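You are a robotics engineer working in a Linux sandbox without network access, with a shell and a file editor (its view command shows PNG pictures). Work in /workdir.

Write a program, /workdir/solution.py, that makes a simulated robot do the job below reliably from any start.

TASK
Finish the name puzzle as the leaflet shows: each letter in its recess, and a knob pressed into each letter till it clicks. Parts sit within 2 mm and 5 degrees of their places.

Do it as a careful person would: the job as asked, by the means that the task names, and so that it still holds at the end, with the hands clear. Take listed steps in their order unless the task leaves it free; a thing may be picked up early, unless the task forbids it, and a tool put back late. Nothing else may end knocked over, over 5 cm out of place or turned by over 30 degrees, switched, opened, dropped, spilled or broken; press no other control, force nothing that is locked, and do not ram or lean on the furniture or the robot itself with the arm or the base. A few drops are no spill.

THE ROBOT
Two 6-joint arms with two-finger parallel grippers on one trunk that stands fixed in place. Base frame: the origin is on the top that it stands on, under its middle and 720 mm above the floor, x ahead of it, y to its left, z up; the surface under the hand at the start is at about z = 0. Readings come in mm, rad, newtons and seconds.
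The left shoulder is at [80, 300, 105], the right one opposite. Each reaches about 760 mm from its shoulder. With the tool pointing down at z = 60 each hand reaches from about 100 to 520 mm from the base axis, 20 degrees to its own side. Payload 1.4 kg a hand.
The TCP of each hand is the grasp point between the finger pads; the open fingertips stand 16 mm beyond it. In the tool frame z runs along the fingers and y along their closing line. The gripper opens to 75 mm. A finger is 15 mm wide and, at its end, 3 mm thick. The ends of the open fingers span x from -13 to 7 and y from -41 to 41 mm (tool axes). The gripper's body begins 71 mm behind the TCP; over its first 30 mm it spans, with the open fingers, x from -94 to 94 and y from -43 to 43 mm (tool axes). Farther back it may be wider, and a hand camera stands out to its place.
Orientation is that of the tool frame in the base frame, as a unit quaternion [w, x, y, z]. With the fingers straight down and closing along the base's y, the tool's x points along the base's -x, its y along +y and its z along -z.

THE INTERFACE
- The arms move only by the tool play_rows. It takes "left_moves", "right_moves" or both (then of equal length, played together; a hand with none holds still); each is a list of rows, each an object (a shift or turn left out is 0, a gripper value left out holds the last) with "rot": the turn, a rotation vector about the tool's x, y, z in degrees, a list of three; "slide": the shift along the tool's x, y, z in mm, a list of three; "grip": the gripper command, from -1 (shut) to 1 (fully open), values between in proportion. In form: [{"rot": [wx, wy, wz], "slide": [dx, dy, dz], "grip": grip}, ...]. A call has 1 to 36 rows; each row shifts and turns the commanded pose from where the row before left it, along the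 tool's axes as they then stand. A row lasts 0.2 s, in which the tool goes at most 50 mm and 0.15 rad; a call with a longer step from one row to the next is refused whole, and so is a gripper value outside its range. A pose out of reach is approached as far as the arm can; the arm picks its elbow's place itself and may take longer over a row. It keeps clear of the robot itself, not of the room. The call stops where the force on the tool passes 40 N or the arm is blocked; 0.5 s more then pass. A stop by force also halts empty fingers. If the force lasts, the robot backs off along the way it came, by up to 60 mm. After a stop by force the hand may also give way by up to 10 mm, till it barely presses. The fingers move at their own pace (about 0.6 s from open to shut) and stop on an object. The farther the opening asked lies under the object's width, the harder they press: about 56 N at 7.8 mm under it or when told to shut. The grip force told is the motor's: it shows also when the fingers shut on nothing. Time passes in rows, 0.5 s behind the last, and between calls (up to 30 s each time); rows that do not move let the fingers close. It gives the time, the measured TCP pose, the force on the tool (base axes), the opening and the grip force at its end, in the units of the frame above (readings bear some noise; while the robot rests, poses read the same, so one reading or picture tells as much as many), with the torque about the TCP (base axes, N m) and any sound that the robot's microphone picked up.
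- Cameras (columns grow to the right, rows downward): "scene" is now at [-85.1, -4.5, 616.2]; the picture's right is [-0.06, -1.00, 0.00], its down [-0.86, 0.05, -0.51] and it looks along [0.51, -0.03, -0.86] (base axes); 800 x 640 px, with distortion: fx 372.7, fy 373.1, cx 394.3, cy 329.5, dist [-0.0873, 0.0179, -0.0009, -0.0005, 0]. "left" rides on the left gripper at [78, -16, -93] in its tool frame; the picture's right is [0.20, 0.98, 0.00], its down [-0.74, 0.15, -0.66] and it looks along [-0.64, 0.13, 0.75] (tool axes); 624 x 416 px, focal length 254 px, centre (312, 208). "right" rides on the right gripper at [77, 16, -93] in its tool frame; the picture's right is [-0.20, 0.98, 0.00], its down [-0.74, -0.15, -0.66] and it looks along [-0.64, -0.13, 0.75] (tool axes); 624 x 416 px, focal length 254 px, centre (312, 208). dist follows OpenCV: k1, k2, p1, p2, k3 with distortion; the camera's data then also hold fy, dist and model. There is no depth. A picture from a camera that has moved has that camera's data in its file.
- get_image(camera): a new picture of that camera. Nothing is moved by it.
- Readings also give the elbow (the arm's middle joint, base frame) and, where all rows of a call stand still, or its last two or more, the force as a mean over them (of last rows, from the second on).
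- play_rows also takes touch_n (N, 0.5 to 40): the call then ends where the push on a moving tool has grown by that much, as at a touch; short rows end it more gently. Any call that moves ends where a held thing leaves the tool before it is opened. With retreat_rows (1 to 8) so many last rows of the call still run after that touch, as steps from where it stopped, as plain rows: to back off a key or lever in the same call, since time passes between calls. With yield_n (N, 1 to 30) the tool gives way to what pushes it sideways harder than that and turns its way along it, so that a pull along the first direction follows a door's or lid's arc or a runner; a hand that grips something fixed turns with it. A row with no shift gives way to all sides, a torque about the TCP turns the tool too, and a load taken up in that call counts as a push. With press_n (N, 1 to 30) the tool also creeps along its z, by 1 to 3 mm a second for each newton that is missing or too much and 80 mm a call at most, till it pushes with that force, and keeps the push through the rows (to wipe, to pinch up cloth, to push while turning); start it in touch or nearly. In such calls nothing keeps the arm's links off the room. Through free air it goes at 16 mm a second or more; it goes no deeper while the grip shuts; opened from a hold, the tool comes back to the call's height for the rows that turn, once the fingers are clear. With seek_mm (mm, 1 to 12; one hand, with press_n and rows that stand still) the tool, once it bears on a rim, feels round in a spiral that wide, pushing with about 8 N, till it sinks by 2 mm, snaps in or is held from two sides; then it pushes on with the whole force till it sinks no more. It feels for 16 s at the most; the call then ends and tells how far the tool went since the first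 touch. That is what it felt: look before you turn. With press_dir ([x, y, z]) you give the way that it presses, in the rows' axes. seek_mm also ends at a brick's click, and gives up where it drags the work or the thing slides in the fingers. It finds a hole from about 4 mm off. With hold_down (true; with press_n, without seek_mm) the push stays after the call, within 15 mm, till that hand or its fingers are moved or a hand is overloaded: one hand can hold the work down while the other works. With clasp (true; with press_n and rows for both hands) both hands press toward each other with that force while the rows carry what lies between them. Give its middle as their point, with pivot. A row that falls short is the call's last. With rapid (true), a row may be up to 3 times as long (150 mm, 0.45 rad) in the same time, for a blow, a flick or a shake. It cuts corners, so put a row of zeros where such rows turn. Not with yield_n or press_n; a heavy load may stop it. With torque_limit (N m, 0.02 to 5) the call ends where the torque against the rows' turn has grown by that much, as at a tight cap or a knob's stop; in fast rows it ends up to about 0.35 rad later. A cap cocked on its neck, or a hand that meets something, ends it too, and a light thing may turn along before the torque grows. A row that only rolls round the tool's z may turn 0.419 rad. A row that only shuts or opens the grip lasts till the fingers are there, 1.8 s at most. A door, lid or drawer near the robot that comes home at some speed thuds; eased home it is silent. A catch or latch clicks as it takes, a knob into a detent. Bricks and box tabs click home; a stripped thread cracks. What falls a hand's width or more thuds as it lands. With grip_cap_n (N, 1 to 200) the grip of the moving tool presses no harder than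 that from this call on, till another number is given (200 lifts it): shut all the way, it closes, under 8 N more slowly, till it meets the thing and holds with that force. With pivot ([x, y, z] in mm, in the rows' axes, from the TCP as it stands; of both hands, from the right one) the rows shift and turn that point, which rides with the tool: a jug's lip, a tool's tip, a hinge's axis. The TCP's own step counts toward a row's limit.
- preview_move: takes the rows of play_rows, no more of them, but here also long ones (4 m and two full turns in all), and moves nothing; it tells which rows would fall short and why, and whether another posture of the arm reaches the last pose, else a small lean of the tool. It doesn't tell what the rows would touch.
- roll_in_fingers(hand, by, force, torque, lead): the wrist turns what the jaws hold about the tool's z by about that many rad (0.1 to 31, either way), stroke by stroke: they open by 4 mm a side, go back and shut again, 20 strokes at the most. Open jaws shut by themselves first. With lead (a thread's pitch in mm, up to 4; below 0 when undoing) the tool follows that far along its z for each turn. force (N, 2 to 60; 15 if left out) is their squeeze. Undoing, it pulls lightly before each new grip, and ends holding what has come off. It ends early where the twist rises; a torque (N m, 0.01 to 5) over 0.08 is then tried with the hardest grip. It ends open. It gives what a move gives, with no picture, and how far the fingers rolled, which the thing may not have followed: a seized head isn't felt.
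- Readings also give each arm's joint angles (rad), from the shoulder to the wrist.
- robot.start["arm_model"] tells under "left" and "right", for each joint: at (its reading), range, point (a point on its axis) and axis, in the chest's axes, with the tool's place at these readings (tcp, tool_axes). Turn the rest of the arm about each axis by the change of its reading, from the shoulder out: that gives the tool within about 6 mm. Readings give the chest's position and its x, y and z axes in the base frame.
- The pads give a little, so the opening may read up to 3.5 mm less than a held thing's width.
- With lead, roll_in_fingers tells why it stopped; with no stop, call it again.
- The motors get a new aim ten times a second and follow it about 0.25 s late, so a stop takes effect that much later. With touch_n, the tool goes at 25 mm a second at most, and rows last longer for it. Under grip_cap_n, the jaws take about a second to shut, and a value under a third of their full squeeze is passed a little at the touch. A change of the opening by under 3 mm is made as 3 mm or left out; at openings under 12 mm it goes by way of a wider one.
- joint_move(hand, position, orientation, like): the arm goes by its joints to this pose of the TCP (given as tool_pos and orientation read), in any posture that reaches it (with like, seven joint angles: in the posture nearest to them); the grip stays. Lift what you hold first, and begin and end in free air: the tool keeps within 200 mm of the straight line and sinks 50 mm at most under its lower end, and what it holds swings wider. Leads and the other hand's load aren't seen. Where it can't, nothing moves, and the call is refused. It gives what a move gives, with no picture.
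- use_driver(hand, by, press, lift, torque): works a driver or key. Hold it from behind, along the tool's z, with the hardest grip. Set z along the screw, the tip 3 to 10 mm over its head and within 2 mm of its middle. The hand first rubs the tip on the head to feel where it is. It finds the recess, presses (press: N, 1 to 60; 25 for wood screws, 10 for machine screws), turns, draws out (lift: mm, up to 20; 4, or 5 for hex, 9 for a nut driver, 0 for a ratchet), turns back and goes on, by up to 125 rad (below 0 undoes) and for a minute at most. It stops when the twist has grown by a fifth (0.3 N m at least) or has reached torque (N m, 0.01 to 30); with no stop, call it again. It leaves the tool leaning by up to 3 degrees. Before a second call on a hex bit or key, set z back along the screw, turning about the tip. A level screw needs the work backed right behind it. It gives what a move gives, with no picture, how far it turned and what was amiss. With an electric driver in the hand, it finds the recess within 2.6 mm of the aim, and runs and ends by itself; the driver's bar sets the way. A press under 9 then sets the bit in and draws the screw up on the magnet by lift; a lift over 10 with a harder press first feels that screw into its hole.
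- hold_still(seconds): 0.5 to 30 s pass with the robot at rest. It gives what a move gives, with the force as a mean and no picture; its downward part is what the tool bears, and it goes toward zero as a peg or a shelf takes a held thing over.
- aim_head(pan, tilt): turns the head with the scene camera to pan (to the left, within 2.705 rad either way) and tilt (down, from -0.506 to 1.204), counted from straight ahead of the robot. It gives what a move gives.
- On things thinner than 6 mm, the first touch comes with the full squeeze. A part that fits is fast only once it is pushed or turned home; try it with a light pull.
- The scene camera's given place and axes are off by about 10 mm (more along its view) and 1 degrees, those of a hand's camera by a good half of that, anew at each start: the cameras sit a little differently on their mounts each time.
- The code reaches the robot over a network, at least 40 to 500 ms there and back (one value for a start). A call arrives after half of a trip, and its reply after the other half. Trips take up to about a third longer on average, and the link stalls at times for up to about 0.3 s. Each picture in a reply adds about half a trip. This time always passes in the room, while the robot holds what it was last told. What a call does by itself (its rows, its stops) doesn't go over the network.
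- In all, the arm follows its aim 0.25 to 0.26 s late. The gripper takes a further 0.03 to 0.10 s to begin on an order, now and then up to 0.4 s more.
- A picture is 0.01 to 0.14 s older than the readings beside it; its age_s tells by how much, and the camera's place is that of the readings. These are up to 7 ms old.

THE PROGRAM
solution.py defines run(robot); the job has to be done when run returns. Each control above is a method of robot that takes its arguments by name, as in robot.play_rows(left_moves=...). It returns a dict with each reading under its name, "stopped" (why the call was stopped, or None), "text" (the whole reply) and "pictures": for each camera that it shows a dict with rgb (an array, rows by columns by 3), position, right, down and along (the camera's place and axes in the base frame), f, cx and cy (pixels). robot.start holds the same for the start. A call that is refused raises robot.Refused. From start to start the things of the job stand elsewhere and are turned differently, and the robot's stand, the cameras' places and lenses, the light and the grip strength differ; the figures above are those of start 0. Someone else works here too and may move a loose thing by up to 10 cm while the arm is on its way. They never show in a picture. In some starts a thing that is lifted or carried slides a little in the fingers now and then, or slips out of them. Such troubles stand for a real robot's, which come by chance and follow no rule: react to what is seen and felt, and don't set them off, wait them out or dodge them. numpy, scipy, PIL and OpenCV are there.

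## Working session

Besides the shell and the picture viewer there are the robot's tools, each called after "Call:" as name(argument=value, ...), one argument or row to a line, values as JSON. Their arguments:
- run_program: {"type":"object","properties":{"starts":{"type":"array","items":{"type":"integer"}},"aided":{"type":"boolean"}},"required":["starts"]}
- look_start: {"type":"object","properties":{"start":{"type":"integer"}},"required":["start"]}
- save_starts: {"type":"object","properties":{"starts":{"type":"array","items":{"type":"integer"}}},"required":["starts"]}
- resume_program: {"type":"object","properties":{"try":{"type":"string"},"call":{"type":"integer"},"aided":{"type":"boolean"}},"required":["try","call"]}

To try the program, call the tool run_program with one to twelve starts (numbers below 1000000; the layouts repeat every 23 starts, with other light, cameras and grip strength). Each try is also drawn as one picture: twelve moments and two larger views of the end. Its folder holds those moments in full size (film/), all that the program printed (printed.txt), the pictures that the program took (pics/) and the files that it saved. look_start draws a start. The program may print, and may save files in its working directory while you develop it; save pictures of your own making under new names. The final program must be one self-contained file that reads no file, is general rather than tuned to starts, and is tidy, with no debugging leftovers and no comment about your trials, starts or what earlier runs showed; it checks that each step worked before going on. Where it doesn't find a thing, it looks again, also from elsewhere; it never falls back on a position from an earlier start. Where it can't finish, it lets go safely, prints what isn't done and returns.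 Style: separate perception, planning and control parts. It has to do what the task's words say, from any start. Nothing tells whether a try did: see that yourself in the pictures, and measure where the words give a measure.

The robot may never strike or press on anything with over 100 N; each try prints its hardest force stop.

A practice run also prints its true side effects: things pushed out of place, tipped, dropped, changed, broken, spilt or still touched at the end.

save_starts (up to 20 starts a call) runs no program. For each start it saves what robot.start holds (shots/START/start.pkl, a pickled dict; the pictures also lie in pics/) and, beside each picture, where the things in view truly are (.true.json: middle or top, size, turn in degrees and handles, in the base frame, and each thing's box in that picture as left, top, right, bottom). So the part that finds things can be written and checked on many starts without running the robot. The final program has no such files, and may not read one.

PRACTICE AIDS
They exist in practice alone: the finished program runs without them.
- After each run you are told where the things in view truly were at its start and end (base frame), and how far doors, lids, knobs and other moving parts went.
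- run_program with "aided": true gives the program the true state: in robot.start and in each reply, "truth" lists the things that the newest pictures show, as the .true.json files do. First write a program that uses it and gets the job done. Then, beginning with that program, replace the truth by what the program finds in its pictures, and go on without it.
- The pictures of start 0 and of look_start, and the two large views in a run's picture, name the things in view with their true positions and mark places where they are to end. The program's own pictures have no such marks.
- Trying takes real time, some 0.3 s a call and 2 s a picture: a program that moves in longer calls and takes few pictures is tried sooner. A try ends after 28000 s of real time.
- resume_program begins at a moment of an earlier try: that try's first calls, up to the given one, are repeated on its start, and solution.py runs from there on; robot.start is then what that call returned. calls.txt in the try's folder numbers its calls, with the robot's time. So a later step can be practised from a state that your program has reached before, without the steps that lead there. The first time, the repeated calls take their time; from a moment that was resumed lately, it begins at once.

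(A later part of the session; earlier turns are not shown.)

```bash
cd /workdir; cat dev/src/55_moves.py
```

```text
# ======================================================================================
# Planning: grasps, and moves from one place to another
# ======================================================================================

# Where a letter can be pinched: middle, direction of the closing line in degrees, width, and a cost.
PINCHES = {
    "H": [(0, 0, 0, 46, 0), (0, 16, 0, 46, 0.5), (0, -16, 0, 46, 0.5), (15.5, 0, 90, 56, 0.7), (-15.5, 0, 90, 56, 0.7)],
    "A": [(-2.2, -20.8, 16.9, 49.8, 0.6), (2.2, -20.8, -16.9, 49.8, 0.6), (9.8, 0, 90, 56, 0.6), (-9.8, 0, 90, 56, 0.6)],
    "Z": [(0, 0, 90, 56, 0), (12, 0, 90, 56, 0.5), (-12, 0, 90, 56, 0.5), (0, 21, 0, 44, 0.9), (0, -21, 0, 44, 0.9)],
    "E": [(-2, 0, 90, 56, 0), (11, 0, 90, 56, 0.6), (-13, 0, 90, 56, 0.5), (0, 21.4, 0, 42, 0.9), (0, -21.4, 0, 42, 0.9)],
    "L": [(-12, 0, 0, 16, 0.3), (-12, 16, 0, 16, 1.0), (-12, 0, 90, 56, 0.2), (0, -20.4, 0, 40, 0.6),
          (10, -20.4, 90, 15.2, 1.1)]}
PINCH_DEPTH = 7.5
HOVER = 30.0


@dataclass(eq=False)
class Grasp:
    """A tool pose in a part's frame; the fingers come and go with a gap on each side."""
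    tool: np.ndarray
    width: float
    gap: float
    cost: float
    exact: bool = True  # false where it will only do for laying the part down again


@dataclass
class Move:
    """One arm takes a part and brings it to its final place, or to one for a new grasp."""
    arm: object
    grasp: Grasp
    goal: np.ndarray  # a letter's pose at the end
    final: bool
    cost: float


def letter_grasps(name):
    grasps = []
    for (x, y, direction, width, cost), flip, skew, tilt in itertools.product(
            PINCHES[name], (0, 180), (0, -12, 12), np.arange(-48, 37, 6) * DEG):
        tips = shift([x, y, LETTER_THICKNESS - PINCH_DEPTH + 6 * abs(np.sin(tilt))])
        tool = tips @ turn(Z, (direction + flip + skew - 90) * DEG) @ FINGERS_DOWN @ turn(Y, tilt) @ shift([-1.2, 0, -FINGER_END])
        grasps += [Grasp(tool, width, gap + 2 * bool(skew), cost + 5 * (tilt - 0.2) ** 2 + 1.5 * bool(skew) + extra,
                         exact=not skew and tilt > -15 * DEG) for gap, extra in ((7.5, 0), (4.0, 0.6))]
    return grasps


def posture_costs(chain, tools, openings, obstacles, rise):
    """How awkward tool poses are, when they are reached from a height above; inf where impossible."""
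    joints = chain.joints_for(np.array([tools, raised(tools, rise / 2), raised(tools, rise)]))
    slack = chain.joint_room(joints).min(axis=0)
    costs = np.full(len(tools), np.inf)
    for opening in np.unique(openings):
        chosen = (slack > 0.04) & (openings == opening)
        if chosen.any():
            arm_room = obstacles.room_of_arm(chain, joints[:, chosen], opening).min(axis=0)
            finger_room = obstacles.room(tools[chosen], finger_balls(opening))
            cost = np.exp(-slack[chosen] / 0.12) + 3 * np.exp(-arm_room / 8) + 2 * np.exp(-finger_room / 2)
            costs[chosen] = np.where((arm_room > 4) & (finger_room > 1), cost, np.inf)
    return costs


def strain(arm, point):
    """The cost of fine work far from an arm's foot, where the arm gives most."""
    return np.maximum(length((point - arm_foot(arm.hand))[..., :2]) - 380, 0) ** 2 / 50 ** 2


def grasp_costs(chain, grasps, pose, obstacles, gap=None, rise=HOVER):
    """The costs of holding a part at a pose with each of some grasps."""
    openings = np.array([grasp.width + 2 * (gap or grasp.gap) for grasp in grasps])
    return posture_costs(chain, pose @ np.array([grasp.tool for grasp in grasps]), openings, obstacles, rise)


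def free_spots(obstacles, radius):
    """Places on the board where a part can be laid down, those between the arms first."""
    grid = carry(obstacles.workplace.base, [(u, v, BOARD_TOP - BASE_TOP) for u in np.arange(-380, 381, 20)
                                            for v in np.arange(radius - 136, 30, 10)])
    spots = grid[obstacles.to_things(grid) > radius + 5]
    awkward = np.max([length(spots - arm_foot(hand)) for hand in HANDS], axis=0) - np.minimum(obstacles.to_things(spots), 70)
    chosen = []
    for spot in spots[np.argsort(awkward)]:
        if len(chosen) < 8 and all(length(spot - other) > 38 for other in chosen):
            chosen.append(spot)
    return chosen


def best_of(grasps, costs, count):
    order = [k for k in np.argsort(costs)[:count] if np.isfinite(costs[k])]
    return [grasps[k] for k in order], costs[order]


def letter_pick_cost(arm, letter, obstacles):
    grasps = letter_grasps(letter.name)
    return (grasp_costs(arm.chain, grasps, letter.pose, obstacles) + [grasp.cost for grasp in grasps]).min()


def plan_letter(letter, arms, obstacles):
    """The possible moves of a letter: into its recess, or to a spot from where that can be done."""
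    grasps = letter_grasps(letter.name)
    own = np.array([grasp.cost for grasp in grasps])
    inexact = np.array([0 if grasp.exact else np.inf for grasp in grasps])
    seats = [seat_pose(obstacles.workplace.base, letter.name) @ turn(Z, angle) for angle in (0, np.pi)[:1 + (letter.name in "HZ")]]
    picks = {arm: own + grasp_costs(arm.chain, grasps, letter.pose, obstacles) + strain(arm, letter.middle) / 2 for arm in arms}
    moves, endings = [], []
    for arm, seat in itertools.product(arms, seats):
        setting = own + inexact + grasp_costs(arm.chain, grasps, seat, obstacles, gap=3.0) + strain(arm, place(seat))
        moves += [Move(arm, grasp, seat, True, cost) for grasp, cost in zip(grasps, picks[arm] + setting)]
        endings.append((arm, *best_of(grasps, setting, 12)))
    if min(move.cost for move in moves) > 5:
        starts = [(arm, *best_of(grasps, picks[arm], 6)) for arm in arms]
        for spot, angle in itertools.product(free_spots(obstacles, 36), np.arange(0, 360, 45) * DEG):
            relay = shift(spot) @ turn(Z, angle)
            onward = min([(costs + grasp_costs(arm.chain, options, relay, obstacles)).min()
                          for arm, options, costs in endings if options], default=np.inf)
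            for arm, options, costs in starts:
                if options and np.isfinite(onward):
                    costs = costs + grasp_costs(arm.chain, options, relay, obstacles, gap=3.0) + onward + 3
                    moves += [Move(arm, grasp, relay, False, cost) for grasp, cost in zip(options, costs)]
    return [move for move in moves if np.isfinite(move.cost)]


# A knob is taken by its head.  If it was lying, it is then swung into line with the fingers:
# in a light grip, its tip is pushed against an upright face.
GOOD_SWING = 8 * DEG
SWING_SLACK = 10 * DEG
GOOD_HOLD = shift([0, 0, 11.5]) @ turn(Y, GOOD_SWING)
AT_FINGERTIPS = shift([1.2, 0, FINGER_END - KNOB_PROFILE[0, 0]])
LOW_HOVER = 20.0


def is_in_line(held):
    return abs(swing_of(held) - GOOD_SWING) < SWING_SLACK


def attitudes(yaws, tilts, leans):
    """Tool attitudes: fingers down, turned, tilted about their closing line and leant along it."""
    yaw, tilt, lean = np.reshape(np.meshgrid(yaws, tilts, leans), (3, -1))
    return turn(Z, yaw) @ FINGERS_DOWN @ turn(X, lean) @ turn(Y, tilt)


def fingertips(opening):
    """The corners of the fingers' ends, in the tool frame."""
    corners = np.array([(x, y, FINGER_END) for x in (-4.8, 7.2) for y in (0, 2.6)])
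    return np.vstack([finger_points(corners, side, opening) for side in (-1, 1)])


def knob_grasps(knob, workplace):
    """Ways to take a knob by its head, with the fingers as far down as the floor lets them."""
    head, axis = place(knob.pose), knob.pose[:3, 2]
    if axis[2] < -0.8:
        turns = attitudes(np.arange(0, 360, 15) * DEG, np.arange(-18, 1, 6) * DEG, np.array([0, -15, 15]) * DEG)
    else:
        yaws = np.arctan2(axis[1], axis[0]) + np.add.outer([0, 180], [0, -14, 14]).ravel() * DEG
        turns = attitudes(yaws, np.arange(-40, 25, 8) * DEG, np.array([0, -10, 10, -18, 18, -25, 25, -31, 31]) * DEG)
    tools = shift(head) @ turns @ shift(-np.outer(1.2 - 8 * turns[:, 2, 0], X) - FINGER_END * Z)

    def depths(opening):
        tips = carry(tools, fingertips(opening))
        return np.minimum((tips[..., 2] - workplace.floor(tips, 1.5)).min(axis=1) / -tools[:, 2, 2], HEAD_RADIUS)
    shut, grasps = depths(2 * HEAD_RADIUS), []
    pegs = np.swapaxes(turns[:, :3, :3], 1, 2) @ axis
    swings = np.arctan2(pegs[:, 0], pegs[:, 2])
    costs = 3 * (1 + turns[:, 2, 2]) + 5 * np.abs(pegs[:, 1]) + 0.25 * np.maximum(5.5 - shut, 0) ** 2 + np.abs(swings - GOOD_SWING)
    exact = (shut > 2.8) & (swings > -15 * DEG)  # swung back further, the head hides the peg
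    for gap, extra in ((7.0, 0), (3.5, 0.8)):
        depth = np.minimum(depths(2 * (HEAD_RADIUS + gap)), shut)
        for k in np.flatnonzero((depth > -0.2) & (shut > 2) & (np.abs(pegs[:, 1]) < 0.3)):
            tool = invert(knob.pose) @ tools[k] @ shift(depth[k] * Z)
            grasps.append(Grasp(tool, 2 * HEAD_RADIUS, gap, costs[k] + extra + 0.3 * (shut[k] - depth[k]), exact[k]))
    return grasps


def knob_picks(arm, knob, obstacles, count):
    """An arm's best grasps of a knob, and their costs."""
    grasps = knob_grasps(knob, obstacles.workplace)
    if not grasps:
        return [], np.zeros(0)
    costs = grasp_costs(arm.chain, grasps, raised(knob.pose, 2.5), obstacles, rise=LOW_HOVER)
    return best_of(grasps, costs + [grasp.cost for grasp in grasps] + strain(arm, knob.middle) / 2, count)


def knob_pick_cost(arm, knob, obstacles):
    return knob_picks(arm, knob, obstacles, 1)[1].min(initial=np.inf)


def upright_faces(workplace):
    """Frames for a knob's tip on the faces of the stops round the base, with x into the face."""
    (end, side), height = STOPS_OUTLINE[2], BOARD_TOP + 1.0 - BASE_TOP
    faces = [(-end, v, 0) for v in (-22, 0, 22)] + [(u, -side, 90) for u in range(-140, 141, 20)]
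    return np.array([workplace.base @ turn(Z, half) @ shift([u, v, height]) @ turn(Z, angle * DEG)
                     for u, v, angle in faces for half in (0, np.pi)])


def pivot_path(face, held, lean, shares):
    """Tool poses that swing a held knob about its tip: first from a lean till it is upright, then the tool about its head."""
    excess = swing_of(held) - GOOD_SWING
    leans = np.sign(excess) * np.maximum(min(abs(excess), lean) - abs(excess) * shares, 0)
    tips = shift(np.outer(1.2 * np.abs(np.sin(leans)) - 2.7, X)) @ turn(Z, np.pi * (excess > 0)) @ FINGERS_DOWN
    return face @ (tips @ turn(Y, leans) @ shift(-KNOB_TIP * Z) @ turn(Y, excess * (shares - 1) - GOOD_SWING) @ shift(-place(held)))


def plan_pivot(arm, held, obstacles):
    """The best way to swing a held knob: its cost, the face, and the lean to begin with; a steep knob slips off least."""
    best, excess = (np.inf, None, None), abs(swing_of(held) - GOOD_SWING)
    faces = upright_faces(obstacles.workplace)
    faces = faces[obstacles.to_things(carry(faces, [(-16, 0, 8), (-28, 0, 8)])).min(axis=1) > 11]
    leans = np.unique(np.clip(np.arange(22, 65, 7) * DEG, excess - 45 * DEG, excess))
    for lean, skew in itertools.product(leans, np.array([0, -25, 25]) * DEG):
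        tools = pivot_path((faces @ turn(Z, skew) @ shift(2 * X))[:, None], held, lean, np.array([0, lean / excess, 1])).reshape(-1, 4, 4)
        costs = posture_costs(arm.chain, tools, np.full(len(tools), 16.0), obstacles, 14).reshape(-1, 3).mean(axis=1)
        costs += strain(arm, place(faces)) / 2 + abs(skew) + (lean / (42 * DEG)) ** 3
        if costs.min(initial=np.inf) < best[0]:
            best = (costs.min(), faces[costs.argmin()] @ turn(Z, skew), lean)
    return best


def plan_insertion(arm, held, mouth, obstacles):
    """The cost of the best tool pose that has a held knob pressed into a hole, and that pose."""
    tools = standing_knob(mouth @ turn(Z, np.arange(0, 360, 10) * DEG)) @ invert(held)
    costs = posture_costs(arm.chain, tools, np.full(len(tools), 26.0), obstacles, HOVER) + strain(arm, place(mouth))
    return costs.min(), tools[costs.argmin()]


def insertion_costs(mouth, arms, obstacles):
    """What it costs each arm to put a well held knob into a hole."""
    return {arm: plan_insertion(arm, GOOD_HOLD, mouth, obstacles)[0] for arm in arms}


def plan_knob(knob, endings, obstacles, count, detour):
    """The best few moves of a knob for each arm: on to its hole or, at the cost of a detour, to a spot for a better grasp."""
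    relay, moves = detour + min(endings.values()), []
    for arm, ending in endings.items():
        for grasp, cost in zip(*knob_picks(arm, knob, obstacles, count)):
            held, onward = invert(grasp.tool), ending if grasp.exact else np.inf
            if onward < relay and not is_in_line(held):
                onward += plan_pivot(arm, held, obstacles)[0]
            moves.append(Move(arm, grasp, None, onward < relay, cost + min(onward, relay)))
    return moves


def onward_costs(held_poses, endings, obstacles):
    """What it costs to take a knob again and put it in, once it is let go at each of some poses on the board."""
    poses = lying_knob(at_height(place(held_poses), BOARD_TOP + HEAD_RADIUS), np.arctan2(held_poses[:, 1, 2], held_poses[:, 0, 2]))
    grasps = [grasp for grasp in knob_grasps(Knob(poses[0]), obstacles.workplace) if grasp.exact and grasp.gap > 5]
    costs = np.full(len(poses), np.inf)
    for grasp, (arm, ending) in itertools.product(sorted(grasps, key=lambda grasp: grasp.cost)[:10], endings.items()):
        openings = np.full(len(poses), grasp.width + 2 * grasp.gap)
        taking = posture_costs(arm.chain, raised(poses, 2.5) @ grasp.tool, openings, obstacles, LOW_HOVER)
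        costs = np.minimum(costs, taking + grasp.cost + ending + strain(arm, place(poses)) / 2)
    return costs


def plan_laying(arm, obstacles, endings=None):
    """The tool pose at which a held part lies on the board at a free spot, a knob handy for its hole; or None."""
    spots = free_spots(obstacles, 34)
    if not spots:
        return None
    if isinstance(arm.part, Knob):
        tilt = np.copysign(np.pi / 2 - KNOB_DROOP, swing_of(arm.held)) - swing_of(arm.held)
    else:
        tilt = -swing_of(arm.held @ FINGERS_DOWN)
    turns = attitudes(np.arange(0, 360, 20) * DEG, [tilt, np.clip(tilt, -25 * DEG, 20 * DEG)], [0])
    shell = carry(arm.held, arm.part.shell)
    lowest = carry(turns, np.vstack([shell, fingertips(arm.opening)]))[..., 2].min(axis=1)
    turns = shift(-at_height(carry(turns, shell.mean(axis=0)), lowest)) @ turns
    tools = (shift(spots)[:, None] @ turns).reshape(-1, 4, 4)
    costs = posture_costs(arm.chain, raised(tools, 3), np.full(len(tools), arm.opening + 10), obstacles, HOVER)
    costs += 8 * np.abs(np.arcsin(tools[:, 2, 0]) + tilt) + np.repeat(0.2 * np.arange(len(spots)), len(turns))
    costs += RANDOM.uniform(0, 0.5, len(tools))
    if endings:
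        costs += np.minimum(onward_costs(tools @ arm.held, endings, obstacles), 50)
    return tools[costs.argmin()] if np.isfinite(costs.min()) else None


def plan_push(part, arms, obstacles, pick_cost):
    """For a part that can't be taken as it lies: an arm, and where its shut fingers begin and end a push; or None."""
    floor = obstacles.workplace.floor
    balls, radii = carry(part.pose, part.balls[:, :3]), part.balls[:, 3]
    centre = np.average(balls, axis=0, weights=radii ** 3)
    turns = attitudes(np.arange(0, 360, 15) * DEG, np.array([0, -15, -30]) * DEG, np.array([0, -20, 20, -32, 32, -42, 42]) * DEG)
    best = (np.inf, None)
    for way in at_height(circle(12), 0):
        in_lane = np.abs((balls - centre) @ np.cross(Z, way)) < radii + 6
        touch = centre - way * (3 + ((centre - balls) @ way + radii)[in_lane].max())
        for distance in (14, 28, 50):
            passing = at_height(balls, part.middle[2]) + np.multiply.outer(np.linspace(0.4, 1, 4) * distance, way)[:, None]
            if (obstacles.to_things(passing) < radii - 2).any() or floor(passing).max() > floor(balls).max():
                break
            pushed = replace(part, pose=shift(distance * way + (floor(centre + distance * way) - floor(centre)) * Z) @ part.pose)
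            onward = min(pick_cost(arm, pushed, obstacles) for arm in arms) + distance / 25 + RANDOM.uniform(0, 0.5)
            if onward >= best[0]:
                continue
            stroke = touch + np.outer([-7, distance / 2, distance], way)
            tools = shift(stroke[:, None]) @ turns @ shift([-1.2, 0, -FINGER_END])
            tips = carry(tools, fingertips(0))
            tools = shift(np.outer((floor(tips, 1.5) - tips[..., 2]).max(axis=(0, 2)) + 2, Z)) @ tools
            for arm in arms:
                costs = posture_costs(arm.chain, tools.reshape(-1, 4, 4), np.zeros(3 * len(turns)), obstacles, LOW_HOVER)
                costs = costs.reshape(3, -1).mean(axis=0) + 3 * (1 + turns[:, 2, 2]) + 2 * np.abs(turns[:, :3, 0] @ way) + onward
                if costs.min() < best[0]:
                    best = (costs.min(), (arm, *tools[[0, 2], costs.argmin()]))
    return best[1]
```

```bash
cd /workdir; cat dev/src/50_planning.py; cat dev/src/70_control.py
```

```text
# ======================================================================================
# Planning: free room and paths
# ======================================================================================


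RANDOM = np.random.default_rng(0)


class Obstacles:
    """Distances to the things on the table, which are kept as outlines with a height each."""
    CORNER = np.array([-120.0, -820.0])
    SHAPE = (1900, 660)

    def __init__(self, workplace, without=()):
        self.workplace = workplace
        layers = {}

        def add(outline, top):
            fill(layers.setdefault(top, np.ones(self.SHAPE, np.uint8)), outline - self.CORNER, 0)
        for outline in workplace.clutter:
            add(outline, 28.0)
            add(outline.mean(0) + 0.75 * (outline - outline.mean(0)), 75.0)
        for free, part in itertools.product(layers.values(), workplace.parts):  # cloth gives way where a part is to be taken
            fill(free, part.middle[:2] + 52 * circle(24) - self.CORNER)
        add(workplace.on_table(BASE_OUTLINE), BASE_TOP)
        add(workplace.on_table(STOPS_OUTLINE), STOP_TOP)
        for stand in STAND_PLACES:
            add(workplace.on_table(stand + STAND_OUTLINE), STAND_TOP)
        for part in workplace.parts:
            for outline, _, top in [] if part in without else part.solids():
                add(outline, 3.0 * np.ceil(top / 3 - 0.2))
        add(TRUNK_RADIUS * circle(24), 700.0)
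        for hand in HANDS:
            add(arm_foot(hand)[:2] + 52 * circle(24), 160.0)
        self.layers = {top: cv2.distanceTransform(free, cv2.DIST_L2, 5) for top, free in layers.items()}

    def to_things(self, points):
        cells = np.clip(np.nan_to_num(points[..., :2] - self.CORNER + 0.5), 0, np.array(self.SHAPE[::-1]) - 1).astype(int)
        gaps = []
        for top, distances in self.layers.items():
            beside, above = distances[cells[..., 1], cells[..., 0]], points[..., 2] - top
            gaps.append(np.where(beside > 0, np.hypot(beside, np.maximum(above, 0)), above))
        return np.min(gaps, axis=0)

    def to_floor(self, points):
        return points[..., 2] - np.minimum(self.workplace.floor(points, 2.0), BOARD_TOP)

    def to_shelf(self, points):
        back, z = carry(invert(self.workplace.base), points)[..., 1] - SHELF_FRONT, points[..., 2]
        level = np.maximum(np.maximum(SHELF_UNDERSIDE - z, z - SHELF_TOP), 0)
        leaflet = (z - SHELF_TOP) * np.sin(LEAFLET_LEAN) - back * np.cos(LEAFLET_LEAN)
        return np.minimum(np.hypot(np.maximum(-back, 0), level), np.where(z > SHELF_TOP, leaflet, np.inf))

    def room(self, poses, balls):
        """The least distance of balls that ride on poses to anything."""
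        points = carry(poses, balls[:, :3])
        gaps = np.minimum(np.minimum(self.to_things(points), self.to_floor(points)), self.to_shelf(points))
        return (gaps - balls[:, 3]).min(axis=-1)

    def room_of_arm(self, chain, joints, opening):
        """The room of the arm and of the hand, without its fingertips."""
        _, fore, wrist, tool = chain.links(joints)
        hand_balls = np.vstack([body_balls(chain.hand), *finger_balls(opening).reshape(2, -1, 4)[:, -6:]])
        return np.min([self.room(tool, hand_balls), self.room(wrist, WRIST_BALLS), self.room(fore, FOREARM_BALLS[1:]),
                       chain.own_room(joints, opening)], axis=0)

    def room_of_all(self, chain, joints, opening, load=NO_LOAD):
        """The room of the arm, its fingers, and the balls that cover its load."""
        balls = np.vstack([finger_balls(opening), load])
        return np.minimum(self.room_of_arm(chain, joints, opening), self.room(chain.tool(joints), balls))


def joint_line(start, end, step):
    count = max(1, int(np.ceil(np.abs(end - start).max() / step)))
    return np.linspace(start, end, count + 1)


def joint_distance(start, end):
    return length((end - start) * [1.0, 1.0, 1.0, 0.6, 0.6, 0.35])


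def plan_path(start, goal, limits, room, margin):
    """Joint waypoints from start to goal with a margin of room, less only near the ends; or None."""
    at_ends = room(np.array([start, goal]))

    def advance(a, b):
        """The free part of the line from a to b."""
        line = joint_line(a, b, 0.02)
        allowed = np.minimum(at_ends[0] + 40 * joint_distance(line, start), at_ends[1] + 40 * joint_distance(line, goal))
        blocked = room(line) < np.minimum(margin, allowed - 1.5)
        return line[:max(1, blocked.argmax() - 3)] if blocked.any() else line

    def is_free(a, b):
        return np.array_equal(advance(a, b)[-1], b)

    def grow(tree, target):
        """Add a branch toward a target to a tree, which is a list of paths from its root."""
        path = min(tree, key=lambda path: joint_distance(path[-1], target))
        line = advance(path[-1], target)
        if len(line) > 1:
            tree.append(path + [line[-1]])
            return tree[-1]
        return None

    def shortened(path):
        for _ in range(60):
            if len(path) > 2:
                first, last = np.sort(RANDOM.choice(len(path) - 1, 2, replace=False))
                a, b = (path[k] + RANDOM.uniform() * (path[k + 1] - path[k]) for k in (first, last))
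                for trial in ([], [a], [b], [a, b]):
                    trial = [path[first], *trial, path[last + 1]]
                    if len(trial) <= last - first + 2 and all(map(is_free, trial, trial[1:])):
                        path = path[:first] + trial + path[last + 2:]
                        break
        return path
    if is_free(start, goal):
        return [start, goal]
    trees = [[start]], [[goal]]
    for attempt in range(700):
        spread = RANDOM.uniform(0.05, 0.25 + attempt / 500) * np.array([0.6, 1, 1, 1, 0.7, 0.5])
        target = start + RANDOM.uniform(-0.1, 1.1) * (goal - start) + spread * RANDOM.normal(size=6)
        branch = grow(trees[attempt % 2], np.clip(target, limits[0] + 0.08, limits[1] - 0.08))
        other = branch and grow(trees[1 - attempt % 2], branch[-1])
        if other and np.array_equal(other[-1], branch[-1]):
            path = branch + other[-2::-1]
            return shortened(path[::-1] if attempt % 2 else path)
    return None


# ======================================================================================
# Planning: viewpoints
# ======================================================================================


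def viewpoints(arm, aims, distances, obstacles, margin, count):
    """Joints and camera poses from which a hand's camera looks down at one of some points."""
    chain, mount = arm.chain, arm.camera_on_tool
    tools = (turn(Z, RANDOM.uniform(-np.pi, np.pi, count)) @ FINGERS_DOWN
             @ turn(Y, RANDOM.uniform(-20 * DEG, 35 * DEG, count)) @ turn(X, RANDOM.uniform(-25 * DEG, 25 * DEG, count)))
    cameras = tools @ mount
    sights = cameras[:, :3, :3] @ unit(np.array([0.0, -0.33, 1.0]))
    cameras[:, :3, 3] = aims[RANDOM.integers(len(aims), size=count)] - sights * RANDOM.uniform(*distances, (count, 1))
    joints = chain.joints_for(cameras @ invert(mount))
    keep = (chain.joint_room(joints) > 0.1) & (sights[:, 2] < -0.6)
    joints, cameras = joints[keep], cameras[keep]
    keep = obstacles.room_of_all(chain, joints, FULL_OPENING) > margin
    return joints[keep], cameras[keep]


def coverage(lens, cameras, points, farthest):
    """Which points each camera would see, from near enough and steeply enough."""
    local = carry(invert(cameras), points)
    steep = place(cameras)[:, 2:] - points[:, 2] > 0.6 * length(local)
    return lens.shows(lens.project(local), 25) & (length(local) < farthest) & steep


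def calibration_views(arm, obstacles, count):
    """Joints from which a hand sees much of the base, in postures that differ widely."""
    marks = carry(obstacles.workplace.base, [(u, v, 0) for u in np.linspace(-150, 150, 16) for v in (-28, 28)])
    joints, cameras = viewpoints(arm, marks, (170, 330), obstacles, 32, 4000)
    seen = coverage(arm.lens, cameras, marks, 380).sum(1)
    joints, seen = joints[seen >= 0.7 * seen.max(initial=1)], seen[seen >= 0.7 * seen.max(initial=1)]
    if not len(joints):
        return []
    chosen = [joints[seen.argmax()]]
    while len(chosen) < count:
        chosen.append(joints[np.min([joint_distance(joints, other) for other in chosen], axis=0).argmax()])
    tour = [chosen.pop(0)]
    while chosen:
        tour.append(chosen.pop(int(joint_distance(np.array(chosen), tour[-1]).argmin())))
    return tour


def close_view(arms, part, obstacles, used):
    """The first of some arms that can see a part from near by, and not from a place already used, with its joints; or None."""
    points = part.middle + 1.5 * (carry(part.pose, part.shell) - part.middle)
    for farthest, arm in itertools.product((220, 330), arms):
        joints, cameras = viewpoints(arm, part.middle[None], (140, farthest), obstacles, 16, 2500)
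        keep = coverage(arm.lens, cameras, points, farthest + 70).all(axis=1)
        sights = place(cameras) - part.middle
        costs = length(sights) / 100 - 3 * unit(sights)[:, 2] + 0.5 * np.abs(joints[:, 5])
        costs += sum(3 * np.exp(-length(place(cameras) - eye) / 50) for eye in used)
        if keep.any():
            return arm, joints[keep][costs[keep].argmin()]
    return None


def side_view(arm, obstacles):
    """Joints from which a hand sees the table beside the board, from high over whatever may lie there."""
    cells = carry(obstacles.workplace.base, [(-SIDE[arm.hand] * u, v, -12) for u in range(440, 720, 30) for v in range(-260, 0, 30)])
    joints, cameras = viewpoints(arm, cells, (290, 420), obstacles, 30, 6000)
    return joints[(coverage(arm.lens, cameras, cells, 520).sum(1) * (place(cameras)[:, 2] > 270)).argmax()]


def survey_cells(workplace, margin):
    """Points that cover the board, and the table within a margin of it."""
    (left, near), (right, far) = BOARD_OUTLINE[0] - margin, BOARD_OUTLINE[2] + [margin, 10]
    cells = carry(workplace.base, [(u, v, -6) for u in np.arange(left, right + 1, 20) for v in np.arange(far, near - 1, -20)])
    return cells[np.all([length(cells - arm_foot(hand)) > 85 for hand in HANDS], axis=0) & (length(cells) > 85)]


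def survey_views(arms, cells, obstacles):
    """Few views that show all the cells: each is an arm, its joints, and the middle of the cells that it adds."""
    options, seen = [], []
    for arm in arms:
        joints, cameras = viewpoints(arm, cells, (170, 290), obstacles, 20, 6000)
        options += [(arm, posture) for posture in joints]
        seen.append(coverage(arm.lens, cameras, cells, 310))
    seen, chosen = np.vstack(seen), []
    while seen.sum(1).max(initial=0) > 1:
        best = seen.sum(1).argmax()
        chosen.append((*options[best], cells[seen[best]].mean(axis=0)))
        cells, seen = cells[~seen[best]], seen[:, ~seen[best]]
    return chosen


# ======================================================================================
# Control
# ======================================================================================

FIRM_GRIP, LIGHT_GRIP = 50.0, 4.0
HARDEST_PUSH = 34.0


class Setback(Exception):
    """A step did not go as planned; what is known has to be checked before another try."""


TROUBLES = (Setback, ValueError, cv2.error)  # a fit or a plan may also break down on a poor view


def require(condition, trouble):
    if not condition:
        raise Setback(trouble)


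class Arm:
    """One arm with its hand camera.  Its poses are the true ones, by the calibration."""
    # How far each joint comes to rest behind its command, and its stiffness in N mm per rad.
    FRICTION_LAG = np.array([4.0, 11.0, 10.0, 9.0, 8.0, 7.0]) * 1e-3
    STIFFNESS = np.array([80.0, 80.0, 80.0, 15.0, 12.0, 12.0]) * 1e3

    def __init__(self, robot, hand):
        self.robot, self.hand, self.chain = robot, hand, Chain(hand)
        self.snaps = 0
        self.note(robot.start)
        self.direction = np.zeros(6)
        self.lose_command()
        picture = robot.start["pictures"][hand]
        self.stated_mount = invert(tool_pose(hand, self.readings)) @ stated_pose(picture)
        self.camera_on_tool = self.stated_mount
        self.lens = Lens(picture)
        self.lens.hide_hand(self.stated_mount, FULL_OPENING, 20)
        self.part = self.held = None  # what the fingers hold, and its pose in the tool's frame

    # ---- state

    def note(self, reply):
        angles, side = reply[self.hand + "_joint angles"], SIDE[self.hand]
        self.readings = np.array([-side * angles[0], angles[1], angles[3], angles[4], side * (angles[5] - np.pi / 2), side * angles[6]])
        pose = tool_pose(self.hand, self.readings)
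        pose[:3, 3] = reply[self.hand + "_tool_pos"]
        self.refine_readings(pose)
        self.opening = reply[self.hand + "_gripper_width"]
        self.force = np.array(reply[self.hand + "_contact_force"])
        self.snaps += any(sound in str(reply.get("heard")) for sound in ("snap", "click"))
        self.reply = reply  #DEV
        if reply.get("heard"): trace("HEARD", reply["heard"])  #DEV

    def refine_readings(self, pose):
        """Poses are read more finely than joint angles."""
        joints = solve_joints(self.hand, pose)
        if np.all(np.abs(joints - self.readings) < 0.1):
            self.readings = joints

    @property
    def trend(self):
        return np.tanh((self.command - self.readings) / 0.004)

    @property
    def joints(self):
        return self.readings + self.chain.error(self.readings, self.trend)

    @property
    def tool(self):
        return self.chain.tool(self.joints)

    @property
    def load(self):
        """Balls that cover what the fingers hold, in the tool's frame."""
        return NO_LOAD if self.part is None else np.c_[carry(self.held, self.part.balls[:, :3]), self.part.balls[:, 3]]

    def picture(self):
        picture = self.robot.get_image(camera=self.hand)["pictures"][self.hand]
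        self.refine_readings(stated_pose(picture) @ invert(self.stated_mount))
        return picture

    def look(self, margin=3):
        """A new view, in which the hand is marked as hidden with a margin in pixels."""
        picture = self.picture()
        view = View(picture, self.tool @ self.camera_on_tool)
        view.hide_hand(self.camera_on_tool, self.opening, margin)
        trace_view(self, picture, view)  #DEV
        return view

    # ---- commands

    def play(self, rows, **options):
        """Play rows, all of which have to come through."""
        try:
            reply = self.robot.play_rows(**{self.hand + "_moves": rows}, **options)
        except self.robot.Refused as refusal:
            raise Setback(f"a move was refused: {refusal}") from None
        self.note(reply)
        fell_short = any("out of reach" in key for key in reply)
        if reply["stopped"] or fell_short:
            self.chain.berth = (self.chain.berth + 6 * fell_short) % 24
            trace("STOPPED", reply["text"][:900])  #DEV
            self.lose_command()
            raise Setback(f"the {self.hand} arm was stopped: {reply['stopped'] or 'out of reach'}")

    def send(self, commands):
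        """Give the joints commands, one a row."""
        commands = np.clip(commands, JOINT_LOW + 0.003, JOINT_HIGH - 0.003)
        poses = tool_pose(self.hand, np.vstack([self.command, commands]))
        rows = [{"slide": step[:3].tolist(), "rot": (step[3:] / DEG).tolist()} for step in untwist(invert(poses[:-1]) @ poses[1:])]
        for first in range(0, len(rows), 36):
            self.play(rows[first:first + 36])
            self.command = commands[min(first + 36, len(rows)) - 1]
        trace_play(self, len(rows))  #DEV

    def lose_command(self):
        self.command, self.command_known = self.readings, False
        self.droop = np.zeros(6)

    def regain_command(self):
        """After a stop the commanded pose is only roughly known; set it anew where the hand is."""
        if not self.command_known:
            pose = tool_pose(self.hand, self.readings)
            x, y, z, w = Rotation.from_matrix(pose[:3, :3]).as_quat().tolist()
            self.command = self.readings
            try:
                self.note(self.robot.joint_move(hand=self.hand, position=place(pose).tolist(), orientation=[w, x, y, z]))
                self.command_known = True
            except self.robot.Refused:  # the rough command has to do till the hand is in free air
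                trace("REFUSED joint_move")  #DEV
                pass

    def grip(self, opening, force=200.0):
        """Open to a width, or shut with a force."""
        if opening < 1 or abs(opening - self.opening) > 1.5:
            self.play([{"grip": float(np.clip(2 * opening / FULL_OPENING - 1, -1, 1))}, {}, {}], grip_cap_n=force)

    def let_go(self, gap):
        """Open the fingers by a gap on each side."""
        self.part = self.held = None
        self.grip(self.opening + 2 + 2 * gap)

    # ---- quick moves, good to some mm

    def move(self, path):
        """Take the true joints along a path, one posture a row.

        The commands lead each joint by its friction and by the droop that the last move showed.
        """
        self.regain_command()
        commands, reached = [], self.joints
        for joints in path:
            moving = np.abs(joints - reached) > 0.0005
            self.direction = np.where(moving, np.sign(joints - reached), self.direction)
            reached = np.where(moving, joints, reached)
            lead = self.droop + self.FRICTION_LAG * self.direction
            commands.append(reached - self.chain.error(reached - self.chain.offset, np.tanh(lead / 0.004)) + lead)
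        self.send(commands + commands[-1:])
        self.droop = np.clip(self.command - self.readings - self.FRICTION_LAG * self.direction, -0.03, 0.03)

    def travel(self, waypoints):
        """Go through true joint angles, easing into and out of each."""
        path = []
        for start, end in zip(waypoints, waypoints[1:]):
            poses = tool_pose(self.hand, np.linspace(start, end, 21))
            steps = untwist(invert(poses[:-1]) @ poses[1:])
            count = int(20 * max(length(steps[:, :3]).max() / 26, length(steps[:, 3:]).max() / 0.085)) + 2
            shares = np.linspace(0, 1, count + 1)[1:]
            path += [start + (end - start) * (share - 0.4 * np.sin(2 * np.pi * share) / (2 * np.pi)) for share in shares]
        self.droop = np.zeros(6)
        self.move(path)

    def slide(self, goal, step=10.0):
        """Take the tool straight to a pose, so many mm a row."""
        way = untwist(invert(self.tool) @ goal)
        count = int(max(length(way[:3]) / step, length(way[3:]) / 0.06)) + 1
        path = self.chain.joints_for(between(self.tool, goal, np.linspace(0, 1, count + 1)[1:]))
        require(self.chain.joint_room(path).min() > -0.06, f"a pose is beyond the {self.hand} arm's reach")
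        self.move(np.clip(path, *self.chain.limits))

    def rise(self, height):
        self.slide(raised(self.tool, height))

    # ---- fine moves, led by the readings

    def miss(self, goal, point):
        """How far a point of the tool is from where a goal pose has it, in the base's axes."""
        return carry(goal, point) - carry(self.tool, point)

    def steer(self, aim, point, onward):
        """One step of a slow loop that draws the tool to an aim, and moves it on to the next one."""
        frame = shift(point)
        miss = untwist(invert(self.tool @ frame) @ aim @ frame)
        step = frame @ twist(np.r_[np.clip(0.7 * miss[:3], -2.5, 2.5), np.clip(0.5 * miss[3:], -0.01, 0.01)]) @ invert(frame)
        command = solve_joints(self.hand, tool_pose(self.hand, self.command) @ step @ invert(aim) @ onward)
        require(joint_room(command) > -0.05, f"a pose is beyond the {self.hand} arm's reach")
        self.send(joint_line(self.command, command, 0.05)[1:])

    def guide(self, path, point):
        """Take the tool closely along a path of poses."""
        for aim, onward in zip(path, path[1:]):
            self.steer(aim, point, onward)
            trace("      guide", self.miss(onward, point), D(invert(self.tool) @ onward)[3:])  #DEV

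    def lower(self, goal, point, tolerance, step, clear=0.0):
        """Come down on a pose till something is in the way, and tell the height that is left.

        Near the height at which the way is no longer clear, the tool goes slowly, and only while in line.
        A touch shows in the force and in how far the command has gone on alone; its push is taken off again.
        """
        lead, unloaded = -3.0, self.command
        for _ in range(int(-self.miss(goal, point)[2] / step) + 30):
            miss = self.miss(goal, point)
            height, off = -miss[2], length(miss[:2]) / (tolerance + max(-miss[2] - clear - 4, 0) / 5)
            trace("      lower", lead, miss, self.force[2], untwist(invert(self.tool) @ goal)[3:] / DEG)  #DEV
            if height < 0.8 and (off < 1 or clear > 0):
                break
            if lead > 2 and lead + 1.5 * self.force[2] > 19:
                self.send(joint_line(self.command, unloaded, 0.02)[1:])
                break
            drop = np.clip(max(abs(height - clear), lead) / 2, 0.8, step) * np.clip(2 - off, 0, 1) * (height > 0.8)
            self.steer(raised(goal, height), point, raised(goal, height - drop))
            sunk = height + self.miss(goal, point)[2]
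            lead, unloaded = (0.0, self.command) if sunk > max(0.6 * drop, 0.5) else (lead + drop - sunk, unloaded)
        return -self.miss(goal, point)[2]

    def press(self, point, travel):
        """Press down at a point of the tool ever harder, till a snap is heard or the point has gone some way.

        Each joint is led by what its share of the force bends it.  The force is taken off again.
        """
        command, start, snaps = self.command, self.tool, self.snaps
        for _ in range(20):
            gone, spare = length(self.miss(start, point)), HARDEST_PUSH - length(self.force)
            if self.snaps > snaps or gone > travel or spare < 0:
                break
            force = np.clip(spare / 4, 1.5, 4.0)
            lead = -force * self.chain.jacobian(self.joints, point)[:, 2] / self.STIFFNESS
            self.send(joint_line(self.command, self.command + lead, 0.01)[1:])
            trace("      press", self.miss(start, point), self.force)  #DEV
        self.send(joint_line(self.command, command, 0.02)[1:])
        return gone


class Body:
    """Both arms and the head, moving about a work place."""

    def __init__(self, robot):
        self.robot = robot
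        self.arms = [Arm(robot, hand) for hand in HANDS]
        self.workplace = None

    def obstacles(self, *without):
        """All that is on the table, but for some parts and what the hands hold."""
        return Obstacles(self.workplace, [*without, *(arm.part for arm in self.arms)])

    def nearest_arms(self, point):
        """The arms, the one that works best at a point first."""
        return sorted(self.arms, key=lambda arm: abs(length(arm_foot(arm.hand) - point) - 260))

    def travel(self, arm, joints, margin):
        require(arm.chain.joint_room(joints) > 0, f"a pose is beyond the {arm.hand} arm's reach")
        obstacles = self.obstacles()
        waypoints = plan_path(arm.joints, joints, arm.chain.limits,
                              lambda path: obstacles.room_of_all(arm.chain, path, arm.opening, arm.load), margin)
        require(waypoints, f"the {arm.hand} arm has no free path")
        arm.travel(waypoints)

    def park(self, arm):
        if joint_distance(arm.joints, parking_joints(arm.hand)) > 0.15:
            self.travel(arm, parking_joints(arm.hand), 20)

    def go(self, arm, joints, margin=14.0):
        """Take an arm somewhere, with the other one out of its way."""
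        for other in self.arms:
            if other is not arm:
                self.park(other)
        self.travel(arm, joints, margin)

    def hover(self, arm, tool, height):
        self.go(arm, arm.chain.joints_for(raised(tool, height)))

    def overview(self, pan):
        """The scene camera's view of the table in a direction."""
        self.robot.aim_head(pan=float(pan), tilt=1.02)
        picture = self.robot.get_image(camera="scene")["pictures"]["scene"]
        view = View(picture, stated_pose(picture))
        trace_view(None, picture, view)  #DEV
        return view
```

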